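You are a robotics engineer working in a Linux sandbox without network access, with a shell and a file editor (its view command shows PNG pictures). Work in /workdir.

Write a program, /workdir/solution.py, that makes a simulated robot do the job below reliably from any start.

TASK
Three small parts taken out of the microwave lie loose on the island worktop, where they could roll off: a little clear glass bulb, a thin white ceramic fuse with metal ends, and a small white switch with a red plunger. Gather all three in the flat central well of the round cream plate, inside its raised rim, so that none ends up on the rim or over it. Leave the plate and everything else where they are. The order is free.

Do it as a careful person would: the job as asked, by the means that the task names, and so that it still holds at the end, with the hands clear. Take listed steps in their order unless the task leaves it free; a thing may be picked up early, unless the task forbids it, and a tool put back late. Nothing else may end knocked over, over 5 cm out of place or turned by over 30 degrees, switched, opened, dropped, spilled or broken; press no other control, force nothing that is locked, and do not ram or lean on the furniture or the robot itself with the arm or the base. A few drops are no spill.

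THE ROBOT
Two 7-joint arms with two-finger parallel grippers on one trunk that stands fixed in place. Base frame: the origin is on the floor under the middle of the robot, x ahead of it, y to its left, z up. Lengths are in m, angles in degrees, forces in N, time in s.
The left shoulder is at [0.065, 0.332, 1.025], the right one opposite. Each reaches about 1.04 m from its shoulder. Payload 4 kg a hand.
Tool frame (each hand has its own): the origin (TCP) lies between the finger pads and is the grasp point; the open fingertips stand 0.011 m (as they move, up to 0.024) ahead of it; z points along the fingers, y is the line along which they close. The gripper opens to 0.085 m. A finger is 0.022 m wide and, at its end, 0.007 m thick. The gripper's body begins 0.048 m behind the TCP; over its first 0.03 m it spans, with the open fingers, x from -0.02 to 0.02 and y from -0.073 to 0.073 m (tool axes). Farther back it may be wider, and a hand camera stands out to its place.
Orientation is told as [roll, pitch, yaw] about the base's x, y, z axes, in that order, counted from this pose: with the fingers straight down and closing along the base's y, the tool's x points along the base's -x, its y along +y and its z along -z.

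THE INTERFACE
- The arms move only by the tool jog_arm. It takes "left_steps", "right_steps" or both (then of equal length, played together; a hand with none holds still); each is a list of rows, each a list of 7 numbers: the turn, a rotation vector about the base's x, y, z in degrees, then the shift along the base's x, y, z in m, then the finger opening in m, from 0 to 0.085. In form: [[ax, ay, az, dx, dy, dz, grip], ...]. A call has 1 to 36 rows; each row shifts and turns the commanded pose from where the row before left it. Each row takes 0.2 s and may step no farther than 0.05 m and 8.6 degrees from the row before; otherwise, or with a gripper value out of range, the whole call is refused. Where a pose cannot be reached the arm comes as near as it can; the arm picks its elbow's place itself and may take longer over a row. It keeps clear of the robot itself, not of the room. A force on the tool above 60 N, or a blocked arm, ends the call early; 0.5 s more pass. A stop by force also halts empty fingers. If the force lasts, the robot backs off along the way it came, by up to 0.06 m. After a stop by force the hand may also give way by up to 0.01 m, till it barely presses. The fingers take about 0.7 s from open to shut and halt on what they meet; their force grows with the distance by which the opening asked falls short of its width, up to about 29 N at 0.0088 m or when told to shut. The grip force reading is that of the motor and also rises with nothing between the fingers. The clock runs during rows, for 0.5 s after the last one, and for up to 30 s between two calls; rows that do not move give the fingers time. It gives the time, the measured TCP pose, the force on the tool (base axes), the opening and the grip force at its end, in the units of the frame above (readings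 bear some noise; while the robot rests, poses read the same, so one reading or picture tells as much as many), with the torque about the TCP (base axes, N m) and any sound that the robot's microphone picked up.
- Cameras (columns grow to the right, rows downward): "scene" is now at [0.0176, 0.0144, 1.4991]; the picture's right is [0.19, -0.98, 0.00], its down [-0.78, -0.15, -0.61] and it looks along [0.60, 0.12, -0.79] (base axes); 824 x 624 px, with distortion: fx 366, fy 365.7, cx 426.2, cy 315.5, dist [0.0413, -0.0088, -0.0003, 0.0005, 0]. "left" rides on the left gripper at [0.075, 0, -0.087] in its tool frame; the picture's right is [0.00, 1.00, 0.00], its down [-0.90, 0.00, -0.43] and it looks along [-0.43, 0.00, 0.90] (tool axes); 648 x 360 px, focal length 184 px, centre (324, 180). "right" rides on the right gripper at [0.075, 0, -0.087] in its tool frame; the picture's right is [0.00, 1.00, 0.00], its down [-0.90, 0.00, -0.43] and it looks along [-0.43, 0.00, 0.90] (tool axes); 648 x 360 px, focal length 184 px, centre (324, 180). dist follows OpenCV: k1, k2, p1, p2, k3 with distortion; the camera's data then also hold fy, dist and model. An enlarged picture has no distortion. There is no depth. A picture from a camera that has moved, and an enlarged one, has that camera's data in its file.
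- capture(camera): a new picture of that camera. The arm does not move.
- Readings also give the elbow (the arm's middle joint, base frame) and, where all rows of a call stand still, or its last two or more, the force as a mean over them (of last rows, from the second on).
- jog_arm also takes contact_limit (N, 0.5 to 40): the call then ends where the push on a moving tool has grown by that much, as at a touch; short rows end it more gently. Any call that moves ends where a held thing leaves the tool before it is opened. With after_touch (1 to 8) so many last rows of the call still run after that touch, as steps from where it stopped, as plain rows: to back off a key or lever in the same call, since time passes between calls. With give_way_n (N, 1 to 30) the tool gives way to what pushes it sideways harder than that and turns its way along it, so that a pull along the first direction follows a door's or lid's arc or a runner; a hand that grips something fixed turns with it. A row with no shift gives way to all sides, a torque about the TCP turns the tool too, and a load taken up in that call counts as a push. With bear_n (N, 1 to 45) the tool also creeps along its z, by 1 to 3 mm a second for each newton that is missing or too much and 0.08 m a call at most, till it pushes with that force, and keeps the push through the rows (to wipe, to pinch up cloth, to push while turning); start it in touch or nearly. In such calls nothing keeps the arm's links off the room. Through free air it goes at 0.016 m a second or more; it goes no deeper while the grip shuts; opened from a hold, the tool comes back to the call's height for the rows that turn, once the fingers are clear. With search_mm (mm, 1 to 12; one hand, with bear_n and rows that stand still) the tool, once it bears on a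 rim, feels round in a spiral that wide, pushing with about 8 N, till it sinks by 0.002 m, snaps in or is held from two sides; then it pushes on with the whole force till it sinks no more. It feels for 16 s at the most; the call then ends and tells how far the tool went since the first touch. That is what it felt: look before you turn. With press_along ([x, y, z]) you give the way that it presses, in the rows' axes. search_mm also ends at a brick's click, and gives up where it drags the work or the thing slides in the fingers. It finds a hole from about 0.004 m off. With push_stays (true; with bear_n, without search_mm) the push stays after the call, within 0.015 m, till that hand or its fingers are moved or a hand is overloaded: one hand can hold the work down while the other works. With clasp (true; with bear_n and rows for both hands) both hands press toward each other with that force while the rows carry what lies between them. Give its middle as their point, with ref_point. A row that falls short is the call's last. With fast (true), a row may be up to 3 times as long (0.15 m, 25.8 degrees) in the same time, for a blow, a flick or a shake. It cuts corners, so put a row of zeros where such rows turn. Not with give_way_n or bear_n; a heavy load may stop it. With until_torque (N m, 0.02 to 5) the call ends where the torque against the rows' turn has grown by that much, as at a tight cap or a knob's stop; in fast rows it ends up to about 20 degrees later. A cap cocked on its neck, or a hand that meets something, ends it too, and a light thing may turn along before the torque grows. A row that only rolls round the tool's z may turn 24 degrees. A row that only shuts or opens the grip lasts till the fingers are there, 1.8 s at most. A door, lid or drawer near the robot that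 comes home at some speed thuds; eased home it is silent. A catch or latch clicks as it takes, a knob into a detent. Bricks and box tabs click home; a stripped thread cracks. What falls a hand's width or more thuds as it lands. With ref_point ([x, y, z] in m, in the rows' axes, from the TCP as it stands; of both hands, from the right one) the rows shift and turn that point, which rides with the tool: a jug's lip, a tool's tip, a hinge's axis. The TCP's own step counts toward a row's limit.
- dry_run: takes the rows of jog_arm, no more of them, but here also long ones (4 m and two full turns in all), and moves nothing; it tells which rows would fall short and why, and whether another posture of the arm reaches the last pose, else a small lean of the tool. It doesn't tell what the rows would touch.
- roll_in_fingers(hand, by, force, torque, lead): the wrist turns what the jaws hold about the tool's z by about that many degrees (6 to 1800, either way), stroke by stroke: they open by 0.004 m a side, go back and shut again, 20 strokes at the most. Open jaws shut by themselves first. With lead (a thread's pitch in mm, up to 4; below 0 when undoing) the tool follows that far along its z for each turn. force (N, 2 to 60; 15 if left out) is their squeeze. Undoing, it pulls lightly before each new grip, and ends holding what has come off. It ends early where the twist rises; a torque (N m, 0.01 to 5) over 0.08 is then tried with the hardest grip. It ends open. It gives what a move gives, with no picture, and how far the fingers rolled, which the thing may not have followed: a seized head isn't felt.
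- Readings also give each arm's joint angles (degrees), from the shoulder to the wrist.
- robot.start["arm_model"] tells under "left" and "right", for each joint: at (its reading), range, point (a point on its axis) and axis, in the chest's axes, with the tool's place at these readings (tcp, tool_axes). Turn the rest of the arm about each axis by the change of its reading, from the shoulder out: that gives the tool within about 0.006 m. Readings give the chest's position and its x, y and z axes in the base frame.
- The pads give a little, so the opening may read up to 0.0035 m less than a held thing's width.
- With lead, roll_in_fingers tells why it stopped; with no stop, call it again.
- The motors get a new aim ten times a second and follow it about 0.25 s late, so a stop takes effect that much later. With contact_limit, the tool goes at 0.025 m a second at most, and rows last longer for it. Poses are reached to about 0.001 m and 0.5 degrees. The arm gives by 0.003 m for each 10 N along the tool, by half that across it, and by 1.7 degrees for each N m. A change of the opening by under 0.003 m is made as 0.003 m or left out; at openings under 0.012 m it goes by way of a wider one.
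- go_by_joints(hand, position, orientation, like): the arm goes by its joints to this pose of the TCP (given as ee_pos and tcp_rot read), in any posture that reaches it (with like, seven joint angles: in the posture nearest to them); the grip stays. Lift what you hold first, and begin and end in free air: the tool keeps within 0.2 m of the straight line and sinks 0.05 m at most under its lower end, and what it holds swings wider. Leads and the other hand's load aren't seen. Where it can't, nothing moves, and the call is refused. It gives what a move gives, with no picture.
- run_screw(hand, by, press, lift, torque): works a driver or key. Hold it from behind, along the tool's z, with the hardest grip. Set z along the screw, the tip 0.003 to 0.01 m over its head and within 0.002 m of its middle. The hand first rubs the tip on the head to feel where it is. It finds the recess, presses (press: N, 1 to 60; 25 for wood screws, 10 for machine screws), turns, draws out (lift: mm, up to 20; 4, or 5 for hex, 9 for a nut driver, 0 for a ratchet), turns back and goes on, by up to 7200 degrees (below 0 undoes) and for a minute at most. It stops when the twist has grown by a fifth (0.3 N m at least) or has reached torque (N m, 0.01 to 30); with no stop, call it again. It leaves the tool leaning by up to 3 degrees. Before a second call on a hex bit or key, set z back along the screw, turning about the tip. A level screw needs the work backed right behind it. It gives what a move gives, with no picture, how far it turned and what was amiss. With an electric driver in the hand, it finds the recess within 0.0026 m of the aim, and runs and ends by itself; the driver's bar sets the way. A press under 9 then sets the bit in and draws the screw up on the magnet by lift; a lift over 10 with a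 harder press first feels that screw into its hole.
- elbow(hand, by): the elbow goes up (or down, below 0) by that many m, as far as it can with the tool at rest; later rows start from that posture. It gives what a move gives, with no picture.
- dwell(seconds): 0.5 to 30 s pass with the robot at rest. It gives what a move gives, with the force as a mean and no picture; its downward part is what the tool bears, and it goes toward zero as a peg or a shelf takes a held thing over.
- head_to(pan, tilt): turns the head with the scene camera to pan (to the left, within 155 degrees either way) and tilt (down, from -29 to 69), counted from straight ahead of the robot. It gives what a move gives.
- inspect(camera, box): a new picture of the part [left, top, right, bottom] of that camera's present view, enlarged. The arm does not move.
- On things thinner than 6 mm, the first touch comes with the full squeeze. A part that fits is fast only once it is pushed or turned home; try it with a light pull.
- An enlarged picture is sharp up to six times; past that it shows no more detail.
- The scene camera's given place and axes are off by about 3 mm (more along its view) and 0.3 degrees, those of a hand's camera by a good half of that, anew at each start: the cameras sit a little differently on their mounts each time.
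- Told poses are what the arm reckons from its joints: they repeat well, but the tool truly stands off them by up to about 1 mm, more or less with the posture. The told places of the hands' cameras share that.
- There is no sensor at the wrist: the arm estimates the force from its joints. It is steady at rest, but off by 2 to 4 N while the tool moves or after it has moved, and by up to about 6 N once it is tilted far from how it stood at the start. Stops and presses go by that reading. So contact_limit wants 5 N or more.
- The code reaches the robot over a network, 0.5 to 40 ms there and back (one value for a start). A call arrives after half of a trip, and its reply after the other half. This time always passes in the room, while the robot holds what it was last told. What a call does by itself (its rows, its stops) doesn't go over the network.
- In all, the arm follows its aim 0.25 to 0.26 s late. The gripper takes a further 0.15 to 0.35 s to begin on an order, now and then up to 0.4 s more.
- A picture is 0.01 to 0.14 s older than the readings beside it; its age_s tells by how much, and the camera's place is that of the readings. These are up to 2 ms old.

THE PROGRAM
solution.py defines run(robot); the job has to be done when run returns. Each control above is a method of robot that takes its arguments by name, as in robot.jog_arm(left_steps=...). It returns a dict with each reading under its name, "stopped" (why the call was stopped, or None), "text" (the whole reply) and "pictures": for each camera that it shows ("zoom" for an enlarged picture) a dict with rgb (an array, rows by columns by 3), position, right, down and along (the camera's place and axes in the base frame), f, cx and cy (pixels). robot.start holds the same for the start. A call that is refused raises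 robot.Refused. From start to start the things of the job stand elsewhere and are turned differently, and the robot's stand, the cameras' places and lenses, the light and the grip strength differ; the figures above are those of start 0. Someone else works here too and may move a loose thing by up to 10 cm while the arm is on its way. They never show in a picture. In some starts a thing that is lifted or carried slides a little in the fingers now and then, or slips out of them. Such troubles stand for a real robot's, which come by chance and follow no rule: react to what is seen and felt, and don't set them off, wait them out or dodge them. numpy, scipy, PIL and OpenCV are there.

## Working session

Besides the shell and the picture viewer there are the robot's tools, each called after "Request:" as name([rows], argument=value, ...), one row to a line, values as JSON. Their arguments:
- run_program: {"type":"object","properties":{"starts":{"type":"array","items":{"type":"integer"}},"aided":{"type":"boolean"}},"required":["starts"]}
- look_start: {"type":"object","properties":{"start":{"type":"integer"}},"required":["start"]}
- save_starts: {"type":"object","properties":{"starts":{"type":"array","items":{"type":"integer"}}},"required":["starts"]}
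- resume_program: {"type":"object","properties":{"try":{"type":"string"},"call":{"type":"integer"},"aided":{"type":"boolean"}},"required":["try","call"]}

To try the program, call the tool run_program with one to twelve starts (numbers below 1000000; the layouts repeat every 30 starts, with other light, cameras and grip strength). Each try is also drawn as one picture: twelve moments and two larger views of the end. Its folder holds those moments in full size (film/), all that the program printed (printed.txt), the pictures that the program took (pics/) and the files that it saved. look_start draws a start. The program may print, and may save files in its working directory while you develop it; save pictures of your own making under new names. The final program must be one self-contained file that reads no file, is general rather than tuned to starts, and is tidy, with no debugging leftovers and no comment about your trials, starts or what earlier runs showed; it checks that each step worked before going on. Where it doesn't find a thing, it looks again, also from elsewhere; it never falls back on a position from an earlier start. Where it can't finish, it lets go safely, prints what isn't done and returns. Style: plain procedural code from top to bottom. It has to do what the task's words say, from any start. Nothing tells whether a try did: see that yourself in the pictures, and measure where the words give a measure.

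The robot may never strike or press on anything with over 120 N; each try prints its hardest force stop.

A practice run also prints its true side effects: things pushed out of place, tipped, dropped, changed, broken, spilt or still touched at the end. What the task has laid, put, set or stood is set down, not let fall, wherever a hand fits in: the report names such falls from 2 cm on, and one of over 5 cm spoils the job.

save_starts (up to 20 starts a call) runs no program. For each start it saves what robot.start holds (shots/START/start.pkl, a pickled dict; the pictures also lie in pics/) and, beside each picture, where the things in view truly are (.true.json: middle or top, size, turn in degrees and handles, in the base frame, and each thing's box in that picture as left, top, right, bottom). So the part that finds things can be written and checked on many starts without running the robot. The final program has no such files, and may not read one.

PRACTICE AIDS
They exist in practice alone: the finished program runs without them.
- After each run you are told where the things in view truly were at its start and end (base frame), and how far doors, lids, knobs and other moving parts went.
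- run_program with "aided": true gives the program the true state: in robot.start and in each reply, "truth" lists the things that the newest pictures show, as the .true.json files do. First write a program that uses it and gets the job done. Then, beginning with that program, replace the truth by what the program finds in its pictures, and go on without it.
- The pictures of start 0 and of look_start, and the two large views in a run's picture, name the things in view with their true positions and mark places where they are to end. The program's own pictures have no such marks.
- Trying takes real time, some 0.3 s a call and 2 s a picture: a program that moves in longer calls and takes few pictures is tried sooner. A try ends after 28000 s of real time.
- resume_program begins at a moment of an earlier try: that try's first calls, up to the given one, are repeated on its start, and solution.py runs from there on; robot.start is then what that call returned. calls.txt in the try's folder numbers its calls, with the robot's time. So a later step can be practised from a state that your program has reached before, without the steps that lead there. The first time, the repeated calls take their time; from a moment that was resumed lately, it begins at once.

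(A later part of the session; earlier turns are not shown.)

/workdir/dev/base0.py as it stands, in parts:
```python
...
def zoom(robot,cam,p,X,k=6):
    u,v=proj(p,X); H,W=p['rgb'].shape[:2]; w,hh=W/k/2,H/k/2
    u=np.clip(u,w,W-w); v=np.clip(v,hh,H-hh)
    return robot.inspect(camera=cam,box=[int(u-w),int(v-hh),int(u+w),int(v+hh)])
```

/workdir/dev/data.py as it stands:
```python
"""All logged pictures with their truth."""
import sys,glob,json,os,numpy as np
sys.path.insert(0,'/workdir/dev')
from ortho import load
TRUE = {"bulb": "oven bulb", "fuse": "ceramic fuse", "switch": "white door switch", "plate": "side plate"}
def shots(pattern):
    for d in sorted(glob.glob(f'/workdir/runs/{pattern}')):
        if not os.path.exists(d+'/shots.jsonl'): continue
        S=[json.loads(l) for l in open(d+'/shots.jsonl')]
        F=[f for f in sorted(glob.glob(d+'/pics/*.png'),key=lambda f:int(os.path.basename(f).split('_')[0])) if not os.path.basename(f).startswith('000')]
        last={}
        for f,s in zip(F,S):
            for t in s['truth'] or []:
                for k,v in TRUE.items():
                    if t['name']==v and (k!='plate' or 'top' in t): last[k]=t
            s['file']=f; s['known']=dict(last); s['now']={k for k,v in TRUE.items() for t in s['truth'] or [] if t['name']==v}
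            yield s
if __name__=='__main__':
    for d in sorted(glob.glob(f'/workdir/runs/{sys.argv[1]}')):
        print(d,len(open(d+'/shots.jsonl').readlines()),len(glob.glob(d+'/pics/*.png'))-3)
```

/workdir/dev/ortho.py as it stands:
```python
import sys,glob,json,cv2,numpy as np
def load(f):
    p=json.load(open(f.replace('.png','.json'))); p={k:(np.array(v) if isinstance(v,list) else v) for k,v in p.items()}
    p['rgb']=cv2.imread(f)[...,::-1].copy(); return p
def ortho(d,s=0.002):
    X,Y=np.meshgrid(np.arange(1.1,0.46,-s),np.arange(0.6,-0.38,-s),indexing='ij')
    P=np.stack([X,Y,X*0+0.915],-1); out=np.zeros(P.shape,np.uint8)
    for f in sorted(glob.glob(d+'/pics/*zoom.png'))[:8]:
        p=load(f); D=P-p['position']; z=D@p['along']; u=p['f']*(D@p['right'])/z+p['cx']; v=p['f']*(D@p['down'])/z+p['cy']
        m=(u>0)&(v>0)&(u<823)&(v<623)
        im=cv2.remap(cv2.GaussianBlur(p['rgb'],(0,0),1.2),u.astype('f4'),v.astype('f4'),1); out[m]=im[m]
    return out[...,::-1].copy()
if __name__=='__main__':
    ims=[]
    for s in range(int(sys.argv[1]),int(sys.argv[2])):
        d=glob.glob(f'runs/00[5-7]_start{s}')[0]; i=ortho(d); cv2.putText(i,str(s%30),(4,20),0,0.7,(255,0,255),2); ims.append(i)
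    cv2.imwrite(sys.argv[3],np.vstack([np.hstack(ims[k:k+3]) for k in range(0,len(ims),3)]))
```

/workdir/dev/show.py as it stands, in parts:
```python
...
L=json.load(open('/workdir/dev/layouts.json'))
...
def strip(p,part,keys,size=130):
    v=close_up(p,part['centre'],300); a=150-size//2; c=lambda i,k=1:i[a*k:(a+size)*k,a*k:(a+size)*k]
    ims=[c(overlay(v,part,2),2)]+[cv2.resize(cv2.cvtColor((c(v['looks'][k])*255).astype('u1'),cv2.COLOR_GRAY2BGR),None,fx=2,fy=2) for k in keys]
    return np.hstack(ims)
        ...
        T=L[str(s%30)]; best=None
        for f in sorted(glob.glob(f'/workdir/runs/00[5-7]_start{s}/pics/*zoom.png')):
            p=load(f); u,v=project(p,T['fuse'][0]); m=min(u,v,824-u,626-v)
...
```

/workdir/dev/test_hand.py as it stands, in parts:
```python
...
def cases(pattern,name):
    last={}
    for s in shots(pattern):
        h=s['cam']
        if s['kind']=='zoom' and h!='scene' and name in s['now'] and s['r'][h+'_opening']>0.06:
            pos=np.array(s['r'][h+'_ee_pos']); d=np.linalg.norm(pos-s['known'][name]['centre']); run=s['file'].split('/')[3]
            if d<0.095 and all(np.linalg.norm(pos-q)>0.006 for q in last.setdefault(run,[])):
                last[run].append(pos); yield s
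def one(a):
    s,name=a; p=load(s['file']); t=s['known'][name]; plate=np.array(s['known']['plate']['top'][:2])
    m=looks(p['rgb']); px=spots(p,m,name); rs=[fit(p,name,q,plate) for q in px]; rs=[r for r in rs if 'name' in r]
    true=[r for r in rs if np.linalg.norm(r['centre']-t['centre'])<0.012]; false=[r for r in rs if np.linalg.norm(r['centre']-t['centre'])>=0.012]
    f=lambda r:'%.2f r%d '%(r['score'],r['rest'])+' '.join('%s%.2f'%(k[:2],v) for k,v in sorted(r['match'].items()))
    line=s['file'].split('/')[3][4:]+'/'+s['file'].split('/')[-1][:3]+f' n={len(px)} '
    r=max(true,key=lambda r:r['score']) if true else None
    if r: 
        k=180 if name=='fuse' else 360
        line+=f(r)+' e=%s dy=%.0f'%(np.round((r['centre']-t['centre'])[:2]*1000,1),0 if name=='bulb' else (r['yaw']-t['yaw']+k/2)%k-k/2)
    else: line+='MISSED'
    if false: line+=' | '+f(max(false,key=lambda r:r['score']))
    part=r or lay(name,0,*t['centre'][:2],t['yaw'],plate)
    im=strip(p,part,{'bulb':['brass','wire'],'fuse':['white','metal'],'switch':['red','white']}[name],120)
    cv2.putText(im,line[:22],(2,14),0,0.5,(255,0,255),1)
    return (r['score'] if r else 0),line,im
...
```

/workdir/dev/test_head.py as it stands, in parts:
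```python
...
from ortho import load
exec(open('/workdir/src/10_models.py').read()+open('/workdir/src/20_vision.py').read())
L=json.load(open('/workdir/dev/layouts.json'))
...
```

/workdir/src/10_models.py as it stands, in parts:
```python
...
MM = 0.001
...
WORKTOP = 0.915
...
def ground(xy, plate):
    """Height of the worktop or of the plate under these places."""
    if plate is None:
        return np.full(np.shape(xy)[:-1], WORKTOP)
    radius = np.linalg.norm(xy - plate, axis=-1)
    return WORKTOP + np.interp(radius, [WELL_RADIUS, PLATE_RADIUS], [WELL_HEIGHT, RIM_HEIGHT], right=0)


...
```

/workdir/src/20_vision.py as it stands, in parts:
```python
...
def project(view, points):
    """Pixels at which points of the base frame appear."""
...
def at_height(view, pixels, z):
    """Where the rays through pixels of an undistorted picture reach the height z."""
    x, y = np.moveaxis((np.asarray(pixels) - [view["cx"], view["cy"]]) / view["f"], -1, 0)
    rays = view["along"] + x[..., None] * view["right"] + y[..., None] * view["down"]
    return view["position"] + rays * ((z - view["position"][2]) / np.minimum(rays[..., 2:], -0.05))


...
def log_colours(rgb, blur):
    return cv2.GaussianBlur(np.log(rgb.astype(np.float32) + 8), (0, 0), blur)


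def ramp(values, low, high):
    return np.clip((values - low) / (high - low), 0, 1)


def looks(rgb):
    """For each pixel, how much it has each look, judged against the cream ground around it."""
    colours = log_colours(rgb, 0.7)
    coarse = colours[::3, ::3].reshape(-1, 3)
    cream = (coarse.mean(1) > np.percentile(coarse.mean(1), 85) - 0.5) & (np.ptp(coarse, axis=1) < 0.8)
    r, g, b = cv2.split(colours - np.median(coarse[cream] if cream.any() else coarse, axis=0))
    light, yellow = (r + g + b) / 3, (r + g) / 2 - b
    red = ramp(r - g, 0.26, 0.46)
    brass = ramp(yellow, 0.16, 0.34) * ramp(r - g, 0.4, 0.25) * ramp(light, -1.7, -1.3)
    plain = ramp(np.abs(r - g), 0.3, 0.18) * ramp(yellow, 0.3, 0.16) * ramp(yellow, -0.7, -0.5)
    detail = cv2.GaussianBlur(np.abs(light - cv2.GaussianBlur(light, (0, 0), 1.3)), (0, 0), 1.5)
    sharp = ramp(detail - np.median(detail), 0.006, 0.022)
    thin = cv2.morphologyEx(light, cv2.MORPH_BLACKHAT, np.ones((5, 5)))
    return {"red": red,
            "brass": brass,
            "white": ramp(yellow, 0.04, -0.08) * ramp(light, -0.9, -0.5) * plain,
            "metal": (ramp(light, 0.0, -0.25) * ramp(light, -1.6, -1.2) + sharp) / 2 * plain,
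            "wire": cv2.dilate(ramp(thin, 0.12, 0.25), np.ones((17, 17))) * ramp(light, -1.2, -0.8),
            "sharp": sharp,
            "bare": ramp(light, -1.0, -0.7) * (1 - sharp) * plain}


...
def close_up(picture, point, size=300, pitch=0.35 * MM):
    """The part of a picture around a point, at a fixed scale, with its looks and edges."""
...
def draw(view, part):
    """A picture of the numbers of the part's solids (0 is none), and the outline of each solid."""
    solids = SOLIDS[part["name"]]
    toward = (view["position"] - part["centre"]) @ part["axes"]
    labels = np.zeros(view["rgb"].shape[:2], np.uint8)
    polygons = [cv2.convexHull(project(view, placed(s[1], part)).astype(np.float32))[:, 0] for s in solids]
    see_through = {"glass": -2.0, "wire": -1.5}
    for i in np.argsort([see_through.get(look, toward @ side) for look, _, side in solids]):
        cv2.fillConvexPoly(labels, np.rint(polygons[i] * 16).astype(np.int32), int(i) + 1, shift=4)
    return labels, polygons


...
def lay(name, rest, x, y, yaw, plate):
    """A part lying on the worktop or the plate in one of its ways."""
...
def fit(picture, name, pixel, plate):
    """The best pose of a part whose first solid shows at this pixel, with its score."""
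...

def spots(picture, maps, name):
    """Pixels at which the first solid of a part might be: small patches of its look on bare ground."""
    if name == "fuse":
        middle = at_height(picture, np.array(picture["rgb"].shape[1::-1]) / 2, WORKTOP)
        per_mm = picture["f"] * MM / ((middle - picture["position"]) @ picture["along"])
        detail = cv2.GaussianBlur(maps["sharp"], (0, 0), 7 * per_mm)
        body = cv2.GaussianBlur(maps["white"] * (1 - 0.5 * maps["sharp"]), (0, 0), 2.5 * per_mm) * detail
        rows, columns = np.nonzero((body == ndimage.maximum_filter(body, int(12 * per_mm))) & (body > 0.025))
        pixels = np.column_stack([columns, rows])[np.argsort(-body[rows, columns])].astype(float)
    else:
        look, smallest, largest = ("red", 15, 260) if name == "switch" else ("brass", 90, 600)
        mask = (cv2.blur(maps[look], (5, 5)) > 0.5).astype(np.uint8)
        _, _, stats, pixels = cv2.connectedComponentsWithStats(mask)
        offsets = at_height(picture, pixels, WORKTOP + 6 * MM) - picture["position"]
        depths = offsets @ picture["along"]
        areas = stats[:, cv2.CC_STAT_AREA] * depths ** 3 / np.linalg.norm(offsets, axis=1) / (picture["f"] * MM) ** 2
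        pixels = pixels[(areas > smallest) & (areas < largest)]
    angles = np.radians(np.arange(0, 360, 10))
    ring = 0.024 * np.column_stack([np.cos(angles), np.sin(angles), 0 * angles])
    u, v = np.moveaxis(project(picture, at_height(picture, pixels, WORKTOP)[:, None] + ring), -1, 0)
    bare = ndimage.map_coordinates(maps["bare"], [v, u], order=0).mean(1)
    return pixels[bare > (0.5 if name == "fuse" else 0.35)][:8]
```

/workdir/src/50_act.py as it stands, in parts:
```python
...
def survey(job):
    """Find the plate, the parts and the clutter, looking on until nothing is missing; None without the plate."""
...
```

View /tmp/a.png

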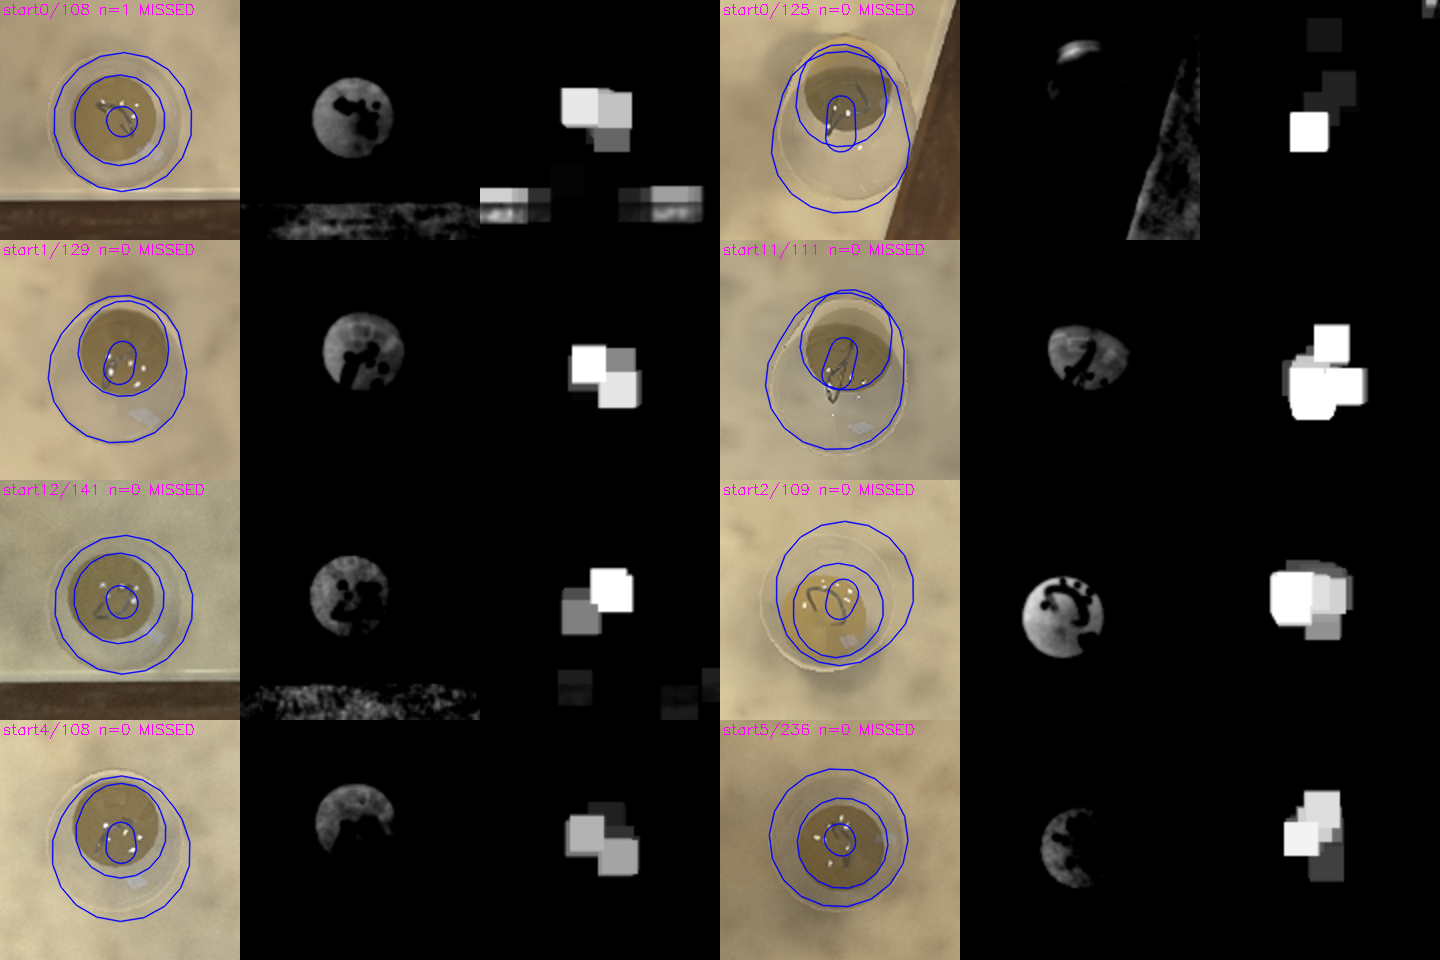

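```bash
cd /workdir; export OMP_NUM_THREADS=1 OPENBLAS_NUM_THREADS=1; cat > /tmp/t.py <<'E'
import sys; sys.path.insert(0,'/workdir/dev')
from test_hand import *
ims=[]
def Y(p,c):
    v=close_up(p,np.array(c)); col=log_colours(v['rgb'],0.7); co=col[::3,::3].reshape(-1,3)
    cream = (co.mean(1) > np.percentile(co.mean(1), 85) - 0.5) & (np.ptp(co, axis=1) < 0.8)
    r,g,b=cv2.split(col-np.median(co[cream],axis=0)); y=(r+g)/2-b
    a=cv2.applyColorMap((ramp(y,-0.1,0.4)*255).astype('u1'),cv2.COLORMAP_JET)
    return np.vstack([v['rgb'][70:230,70:230,::-1],a[70:230,70:230]])
for s in list(cases('00[89]*','bulb'))[:18]: ims.append(Y(load(s['file']),s['known']['bulb']['centre']))
for st in (60,65,70,73,77,80,84,86,88):
    T=L[str(st%30)]; best=None
    for f in sorted(glob.glob(f'/workdir/runs/00[5-7]_start{st}/pics/*zoom.png')):
        p=load(f); u,v=project(p,T['bulb'][0]); m=min(u,v,824-u,626-v)
        if best is None or m>best[0]: best=(m,p)
    ims.append(Y(best[1],T['bulb'][0]))
cv2.imwrite('/tmp/a.png',np.vstack([np.hstack(ims[i:i+9]) for i in range(0,27,9)]))
E
python3 /tmp/t.py
```

```text
(no output)
```

View /tmp/a.png

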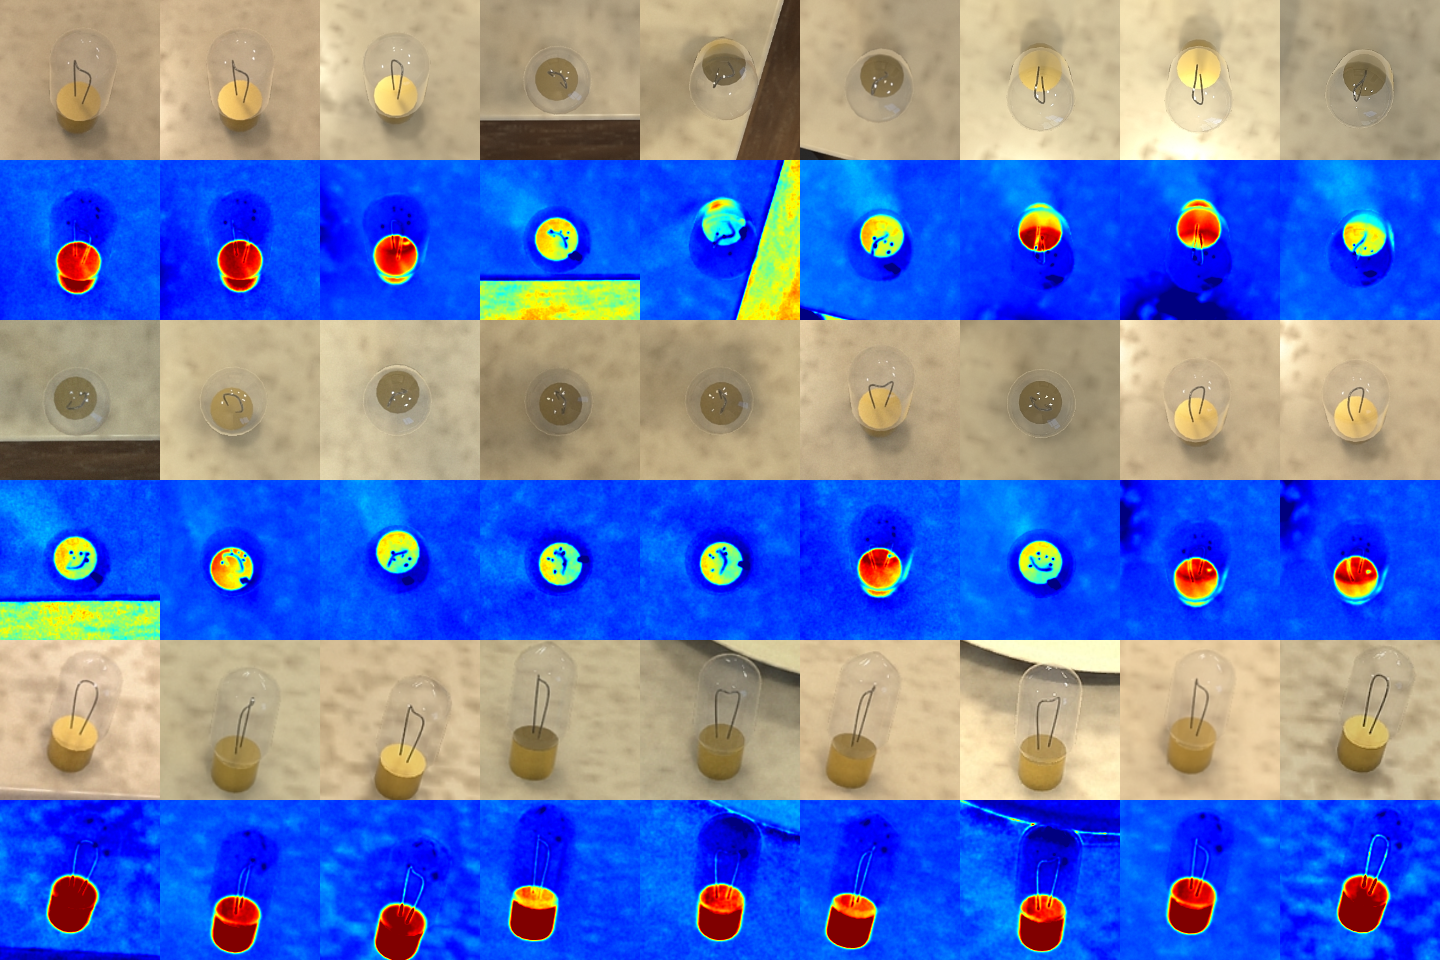

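```bash
cd /workdir; export OMP_NUM_THREADS=1 OPENBLAS_NUM_THREADS=1; python3 - <<'E'
p='src/20_vision.py'; s=open(p).read()
s=s.replace("brass = ramp(yellow, 0.16, 0.34) * ramp(r - g, 0.4, 0.25) * ramp(light, -1.7, -1.3)",
"brass = ramp(yellow, 0.05, 0.14) * ramp(r - g, 0.4, 0.25) * ramp(light, -1.7, -1.3)")
s=s.replace('''"brass": brass,''','''"brass": cv2.morphologyEx(brass, cv2.MORPH_CLOSE, np.ones((7, 7))),''')
s=s.replace("ramp(thin, 0.12, 0.25)","ramp(thin, 0.08, 0.18)")
s=s.replace('''    see_through = {"glass": -2.0, "wire": -1.5}
    for i in np.argsort([see_through.get(look, toward @ side) for look, _, side in solids]):''','''    for i in np.argsort([-np.inf if look == "glass" else toward @ side for look, _, side in solids]):''')
a=s.index("def spots(")
s=s[:a]+'''def spots(picture, maps, name):
    """Pixels at which the first solid of a part might be: small patches of its look on bare ground."""
    middle = at_height(picture, np.array(picture["rgb"].shape[1::-1]) / 2, WORKTOP)
    per_mm = picture["f"] * MM / ((middle - picture["position"]) @ picture["along"])

    def spread(image, mm):
        return cv2.GaussianBlur(image, (0, 0), mm * per_mm)

    if name == "fuse":
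        patch = 6 * spread(maps["white"] * (1 - 0.5 * maps["sharp"]), 2.5) * spread(maps["sharp"], 7)
    elif name == "switch":
        patch = spread(maps["red"], 2.5) - 2 * spread(maps["red"], 10)
    else:
        patch = spread(maps["brass"], 5) - spread(maps["brass"], 13)
    rows, columns = np.nonzero((patch == ndimage.maximum_filter(patch, int(12 * per_mm))) & (patch > 0.15))
    pixels = np.column_stack([columns, rows])[np.argsort(-patch[rows, columns])].astype(float)
    angles = np.radians(np.arange(0, 360, 10))
    ring = 0.024 * np.column_stack([np.cos(angles), np.sin(angles), 0 * angles])
    u, v = np.moveaxis(project(picture, at_height(picture, pixels, WORKTOP)[:, None] + ring), -1, 0)
    bare = ndimage.map_coordinates(maps["bare"], [v, u], order=0).mean(1)
    return pixels[bare > (0.5 if name == "fuse" else 0.35)][:8]


'''
open(p,'w').write(s)
E
python3 dev/test_hand.py '00[89]*' bulb 8; cp /tmp/a.png /tmp/b.png;  python3 dev/test_hand.py '00[89]*' switch 5;  python3 dev/test_hand.py '00[89]*' fuse 12
```

```text
start0/125 n=1 0.61 r0 ba0.77 br0.60 ou0.54 wi0.68 e=[-0.5 -2.7] dy=0
start8/146 n=1 0.62 r0 ba0.98 br0.76 ou0.43 wi0.95 e=[-2.7  0.8] dy=0
start8/166 n=1 0.63 r0 ba0.98 br0.73 ou0.45 wi0.94 e=[-2.7  1.1] dy=0
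start6/110 n=1 0.63 r0 ba0.98 br0.75 ou0.44 wi0.95 e=[1.8 0.3] dy=0
start9/112 n=1 0.65 r0 ba0.98 br0.75 ou0.47 wi0.93 e=[-2.3  2.2] dy=0
start9/109 n=1 0.66 r0 ba0.98 br0.80 ou0.48 wi0.94 e=[-1.9  2. ] dy=0
start11/111 n=1 0.67 r0 ba0.98 br0.57 ou0.56 wi0.94 e=[-0.4 -1. ] dy=0
start10/111 n=1 0.68 r0 ba0.96 br0.82 ou0.51 wi0.95 e=[-0.9 -0.2] dy=0
20 scores [0.61 0.63 0.69 0.76]
start12/019 n=1 MISSED
start5/055 n=1 0.65 r3 ba0.95 br0.59 ou0.54 re0.84 wh0.79 e=[-0.6  0.6] dy=1
start25/019 n=1 0.68 r0 ba0.94 br0.06 ou0.61 re0.87 wh0.92 e=[ 0.5 -0.5] dy=0
start25/022 n=1 0.70 r0 ba0.93 br0.06 ou0.66 re0.84 wh0.89 e=[ 0.2 -0.2] dy=0
start10/019 n=1 0.72 r0 ba0.92 br0.80 ou0.60 re0.89 wh0.81 e=[0.5 1.2] dy=-0
25 scores [0.   0.69 0.79 0.86]
start9/019 n=6 MISSED | 0.40 r0 ba0.58 me0.17 ou0.35 wh0.94
start9/067 n=6 0.64 r0 ba0.99 me0.72 ou0.50 wh0.77 e=[-0.5  2.7] dy=-2
start3/019 n=2 0.68 r0 ba0.87 me0.72 ou0.56 wh0.90 e=[-0.6 -2.6] dy=0
start9/064 n=5 0.68 r0 ba0.99 me0.76 ou0.55 wh0.81 e=[-0.6  2.3] dy=0
start4/063 n=1 0.69 r0 ba0.87 me0.79 ou0.57 wh0.86 e=[-1.1 -0.9] dy=0
start10/068 n=4 0.71 r0 ba0.98 me0.75 ou0.59 wh0.85 e=[-0.3  1. ] dy=-0 | 0.45 r0 ba0.48 me0.44 ou0.38 wh0.69
start25/089 n=6 0.71 r0 ba0.98 me0.72 ou0.59 wh0.91 e=[ 0.6 -0.2] dy=0 | 0.34 r0 ba0.84 me0.44 ou0.28 wh0.21
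start0/063 n=3 0.72 r0 ba0.84 me0.83 ou0.60 wh0.88 e=[-0.3 -2.9] dy=1 | 0.34 r0 ba0.64 me0.23 ou0.29 wh0.46
start25/086 n=4 0.72 r0 ba0.99 me0.72 ou0.60 wh0.88 e=[ 0.7 -0.4] dy=0
start10/065 n=6 0.72 r0 ba0.98 me0.76 ou0.61 wh0.84 e=[-0.5  0.9] dy=-0 | 0.39 r0 ba0.45 me0.26 ou0.32 wh0.91
start7/065 n=6 0.73 r0 ba0.99 me0.80 ou0.60 wh0.89 e=[-2.9 -4.5] dy=0 | 0.50 r0 ba0.97 me0.53 ou0.33 wh0.83
start8/064 n=4 0.73 r0 ba0.99 me0.77 ou0.62 wh0.87 e=[ 1.  -1.9] dy=-0 | 0.37 r0 ba0.53 me0.34 ou0.28 wh0.64
25 scores [0.   0.68 0.74 0.76]
```

View /tmp/a.png

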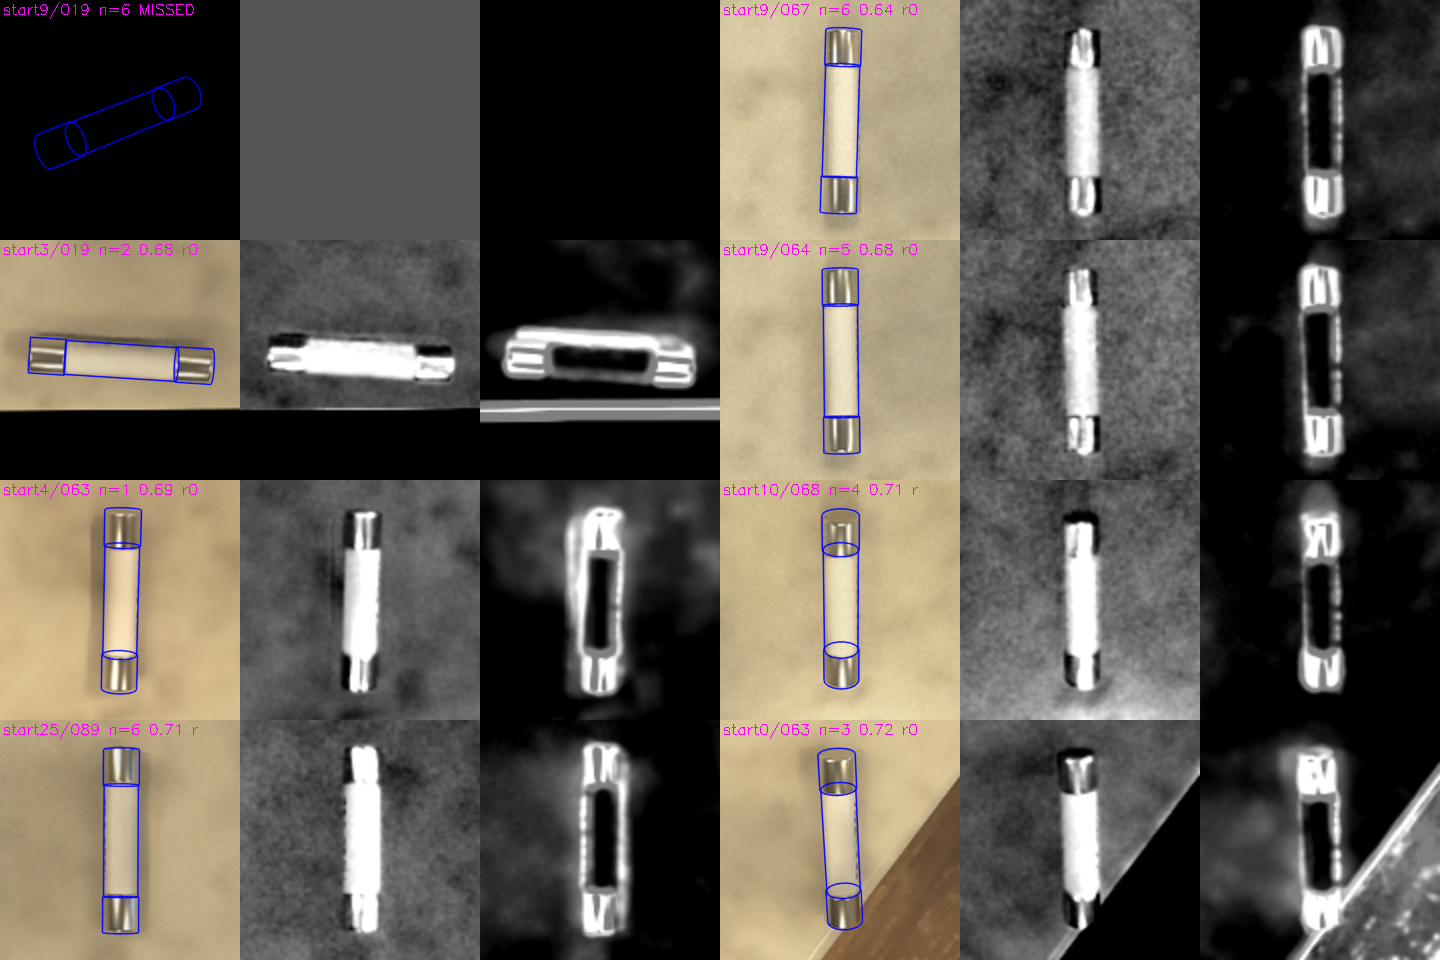

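```bash
cd /workdir; export OMP_NUM_THREADS=1 OPENBLAS_NUM_THREADS=1; cat > dev/test_head.py <<'E'
import sys,pickle; sys.path.insert(0,'/workdir/dev')
from data import *
from show import *
def surveys(pattern):
    """(label, files, truth) for every distinct head survey."""
    out=[]; cur=None
    for s in shots(pattern):
        if s['cam']=='scene' and s['kind']=='scene': cur={'run':s['file'].split('/')[3],'files':[],'first':s['file'].split('/')[-1][:3]}; out.append(cur)
        elif s['cam']=='scene': cur['files'].append(s['file']); cur['known']=s['known']
    seen=set()
    for c in out:
        k=c['known']; T={n:(t.get('centre') or t['top'],t['yaw']) for n,t in k.items()}
        key=(c['run'],len(c['files']),str(sorted((n,np.round(v[0],2).tolist()) for n,v in T.items())))
        if key not in seen: seen.add(key); yield c['run']+'/'+c['first'],c['files'],T
def old():
    for s in range(60,90): yield f'old{s}',sorted(glob.glob(f'/workdir/runs/00[5-7]_start{s}/pics/*zoom.png')),L[str(s%30)]
def one(a):
    (label,files,T),names=a; out=[]
    pics=[load(f) for f in files]
    for p in pics: p['maps']=looks(p['rgb'])
    for name in names:
        if name not in T: continue
        true=[];false=[];n=0;t=time.time()
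        for p,fn in zip(pics,files):
            for px in spots(p,p['maps'],name):
                n+=1
                r=fit(p,name,px,np.array(T['plate'][0][:2]))
                if 'name' not in r: continue
                r['file']=fn; r['px']=px
                (true if np.linalg.norm(r['centre']-T[name][0])<0.018 else false).append(r)
        best=lambda R:max(R,key=lambda r:r['score']) if R else None
        out.append(dict(label=label,name=name,n=n,t=time.time()-t,true=best(true),false=best(false),T=T,files=files,falses=[r for r in false if r['score']>0.45]))
    return out
f=lambda r:'%.2f r%d '%(r['score'],r['rest'])+' '.join('%s%.2f'%(k[:2],v) for k,v in sorted(r['match'].items()))
def report(R,name,n=8):
    R=[r for r in R if r['name']==name]; ims=[]
    keys={'bulb':['brass','wire'],'fuse':['white','metal'],'switch':['red','white']}[name]
    print(name,len(R),'spots %.0f time %.1f'%(np.mean([r['n'] for r in R]),np.mean([r['t'] for r in R])),'true',np.round(np.percentile([r['true']['score'] if r['true'] else 0 for r in R],[0,10,50]),2))
    def pic(p,part,label):
        im=strip(p,part,keys,120 if name!='bulb' else 160); im=cv2.resize(im,(720,240)); cv2.putText(im,label,(2,14),0,0.5,(255,0,255),1); ims.append(im)
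    for r in sorted(R,key=lambda r:r['true']['score'] if r['true'] else 0)[:n]:
        t=r['true']; T=r['T'][name]; m=180 if name=='fuse' else 360
        print('  T',r['label'],f(t)+' e=%s dy=%.0f'%(np.round((t['centre']-T[0])[:2]*1000),0 if name=='bulb' else (t['yaw']-T[1]+m/2)%m-m/2) if t else 'MISSED')
        if len(ims)<4:
            if t: pic(load(t['file']),t,r['label'])
            else:
                P=[load(x) for x in r['files']]; p=max(P,key=lambda p:(lambda u,v:min(u,v,824-u,626-v))(*project(p,T[0])))
                pic(p,lay(name,0,*T[0][:2],T[1],np.array(r['T']['plate'][0][:2])),r['label'])
    shown=set()
    for r in sorted([r for r in R if r['false']],key=lambda r:-r['false']['score']):
        if r['label'].split('/')[0] in shown or len(shown)>=n: continue
        shown.add(r['label'].split('/')[0]); t=r['false']; print('  F',r['label'],f(t),np.round(t['centre'][:2],3))
        if len(ims)<10: pic(load(t['file']),t,'F '+r['label'])
    cv2.imwrite(f'/tmp/{name}.png',np.vstack([np.hstack(ims[i:i+2]) for i in range(0,len(ims)-1,2)]))
if __name__=='__main__':
    import multiprocessing as mp
    cv2.setNumThreads(1); names=sys.argv[2].split(',')
    S=[c for pat in sys.argv[1].split(',') for c in (old() if pat=='old' else surveys(pat))]
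    with mp.Pool(2) as P: R=sum(P.map(one,[(c,names) for c in S],1),[])
    pickle.dump(R,open('/tmp/head.pkl','wb'))
    for name in names: report(R,name)
E
time python3 dev/test_head.py '00[89]*' switch,fuse,bulb
```

```text
Still running in the background as job /tmp/bash_jobs.1000/39ade540de3f (pid 2854).
```

```bash
cat /tmp/bash_jobs.1000/39ade540de3f/std{out,err}
```

```text
switch 54 spots 31 time 10.9 true [0.   0.64 0.7 ]
  T 009_start5/087 MISSED
  T 009_start5/098 MISSED
  T 009_start5/177 MISSED
  T 009_start5/188 MISSED
  T 009_start0/050 0.63 r0 ba0.91 br0.69 ou0.48 re0.90 wh0.73 e=[-6.  2.] dy=-2
  T 009_start0/095 0.64 r0 ba0.91 br0.68 ou0.49 re0.90 wh0.74 e=[-6.  2.] dy=-2
  T 009_start5/042 0.64 r3 ba0.84 br0.69 ou0.54 re0.85 wh0.72 e=[ 1. -4.] dy=-0
  T 009_start8/006 0.65 r0 ba0.95 br0.20 ou0.55 re0.88 wh0.81 e=[-4. -1.] dy=1
  F 008_start3/156 0.43 r0 ba0.56 br0.08 ou0.41 re0.54 wh0.30 [1.067 0.104]
  F 008_start25/073 0.42 r0 ba0.63 br0.11 ou0.37 re0.59 wh0.28 [1.148 0.112]
  F 009_start9/051 0.42 r0 ba0.58 br0.10 ou0.38 re0.57 wh0.29 [1.099 0.107]
  F 009_start6/052 0.42 r0 ba0.61 br0.11 ou0.38 re0.59 wh0.28 [1.115 0.107]
  F 009_start11/006 0.42 r0 ba0.65 br0.07 ou0.37 re0.63 wh0.29 [1.125 0.111]
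  F 009_start1/050 0.41 r0 ba0.63 br0.09 ou0.36 re0.61 wh0.28 [1.075 0.103]
  F 009_start4/095 0.41 r0 ba0.64 br0.11 ou0.36 re0.57 wh0.27 [1.065 0.102]
  F 009_start7/176 0.40 r1 ba0.46 br0.12 ou0.39 re0.67 wh0.29 [1.038 0.125]
fuse 54 spots 68 time 12.8 true [0.   0.65 0.72]
  T 009_start8/097 MISSED
  T 009_start8/192 MISSED
  T 009_start7/118 0.37 r0 ba0.43 me0.49 ou0.30 wh0.45 e=[ 2. -7.] dy=74
  T 009_start1/050 0.62 r0 ba0.88 me0.74 ou0.48 wh0.75 e=[ 4. -2.] dy=14
  T 009_start9/096 0.63 r0 ba0.85 me0.56 ou0.54 wh0.88 e=[-9. -3.] dy=0
  T 009_start1/006 0.64 r0 ba0.94 me0.75 ou0.49 wh0.86 e=[ 7. -1.] dy=2
  T 009_start12/069 0.66 r0 ba0.95 me0.80 ou0.51 wh0.80 e=[1. 4.] dy=5
  T 009_start12/006 0.66 r0 ba0.95 me0.81 ou0.51 wh0.80 e=[1. 4.] dy=5
  F 009_start12/069 0.60 r0 ba0.76 me0.60 ou0.48 wh0.91 [0.92  0.637]
  F 009_start5/098 0.60 r0 ba0.76 me0.59 ou0.48 wh0.89 [0.927 0.63 ]
  F 008_start25/118 0.57 r0 ba0.87 me0.77 ou0.46 wh0.55 [0.939 0.486]
  F 009_start8/192 0.57 r0 ba0.86 me0.82 ou0.45 wh0.51 [0.944 0.534]
  F 009_start7/118 0.57 r0 ba0.83 me0.88 ou0.48 wh0.41 [0.86 0.77]
  F 009_start10/173 0.56 r0 ba0.86 me0.83 ou0.43 wh0.57 [0.831 0.524]
  F 009_start2/051 0.56 r0 ba0.87 me0.87 ou0.46 wh0.40 [0.796 0.766]
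  F 008_start3/114 0.54 r0 ba0.86 me0.87 ou0.47 wh0.31 [0.814 0.787]
bulb 54 spots 48 time 8.1 true [0.69 0.7  0.74]
  T 009_start0/006 0.69 r0 ba0.99 br0.86 ou0.51 wi0.95 e=[-2.  4.] dy=0
  T 009_start0/095 0.69 r0 ba0.99 br0.88 ou0.51 wi0.95 e=[-2.  3.] dy=0
  T 009_start0/050 0.69 r0 ba0.99 br0.88 ou0.51 wi0.95 e=[-2.  3.] dy=0
  T 009_start2/006 0.70 r0 ba0.99 br0.85 ou0.53 wi0.96 e=[-12.   3.] dy=0
  T 009_start2/096 0.70 r0 ba0.99 br0.85 ou0.53 wi0.96 e=[-12.   3.] dy=0
  T 009_start10/006 0.70 r0 ba0.99 br0.88 ou0.53 wi0.96 e=[-8. -2.] dy=0
  T 009_start4/050 0.70 r0 ba0.99 br0.87 ou0.53 wi0.96 e=[-1. -0.] dy=0
  T 009_start7/073 0.71 r0 ba0.99 br0.88 ou0.53 wi0.96 e=[-3.  1.] dy=0
  F 009_start5/098 0.55 r1 ba0.82 br0.66 ou0.47 wi0.61 [ 0.689 -0.508]
  F 009_start7/176 0.50 r1 ba0.87 br0.60 ou0.39 wi0.61 [ 0.705 -0.581]
  F 009_start12/069 0.46 r1 ba0.91 br0.37 ou0.33 wi0.96 [0.696 0.091]
  F 009_start4/006 0.43 r1 ba0.92 br0.35 ou0.30 wi0.97 [0.555 0.049]
  F 009_start2/096 0.42 r1 ba0.90 br0.37 ou0.29 wi0.91 [ 0.64  -0.076]
  F 008_start3/114 0.41 r1 ba0.91 br0.17 ou0.36 wi0.86 [0.888 0.621]
  F 009_start9/096 0.40 r0 ba0.87 br0.28 ou0.26 wi0.95 [ 0.754 -0.013]
  F 009_start1/116 0.40 r1 ba0.87 br0.17 ou0.34 wi0.87 [0.888 0.597]

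real	14m47.420s
user	28m36.440s
sys	0m1.857s
```

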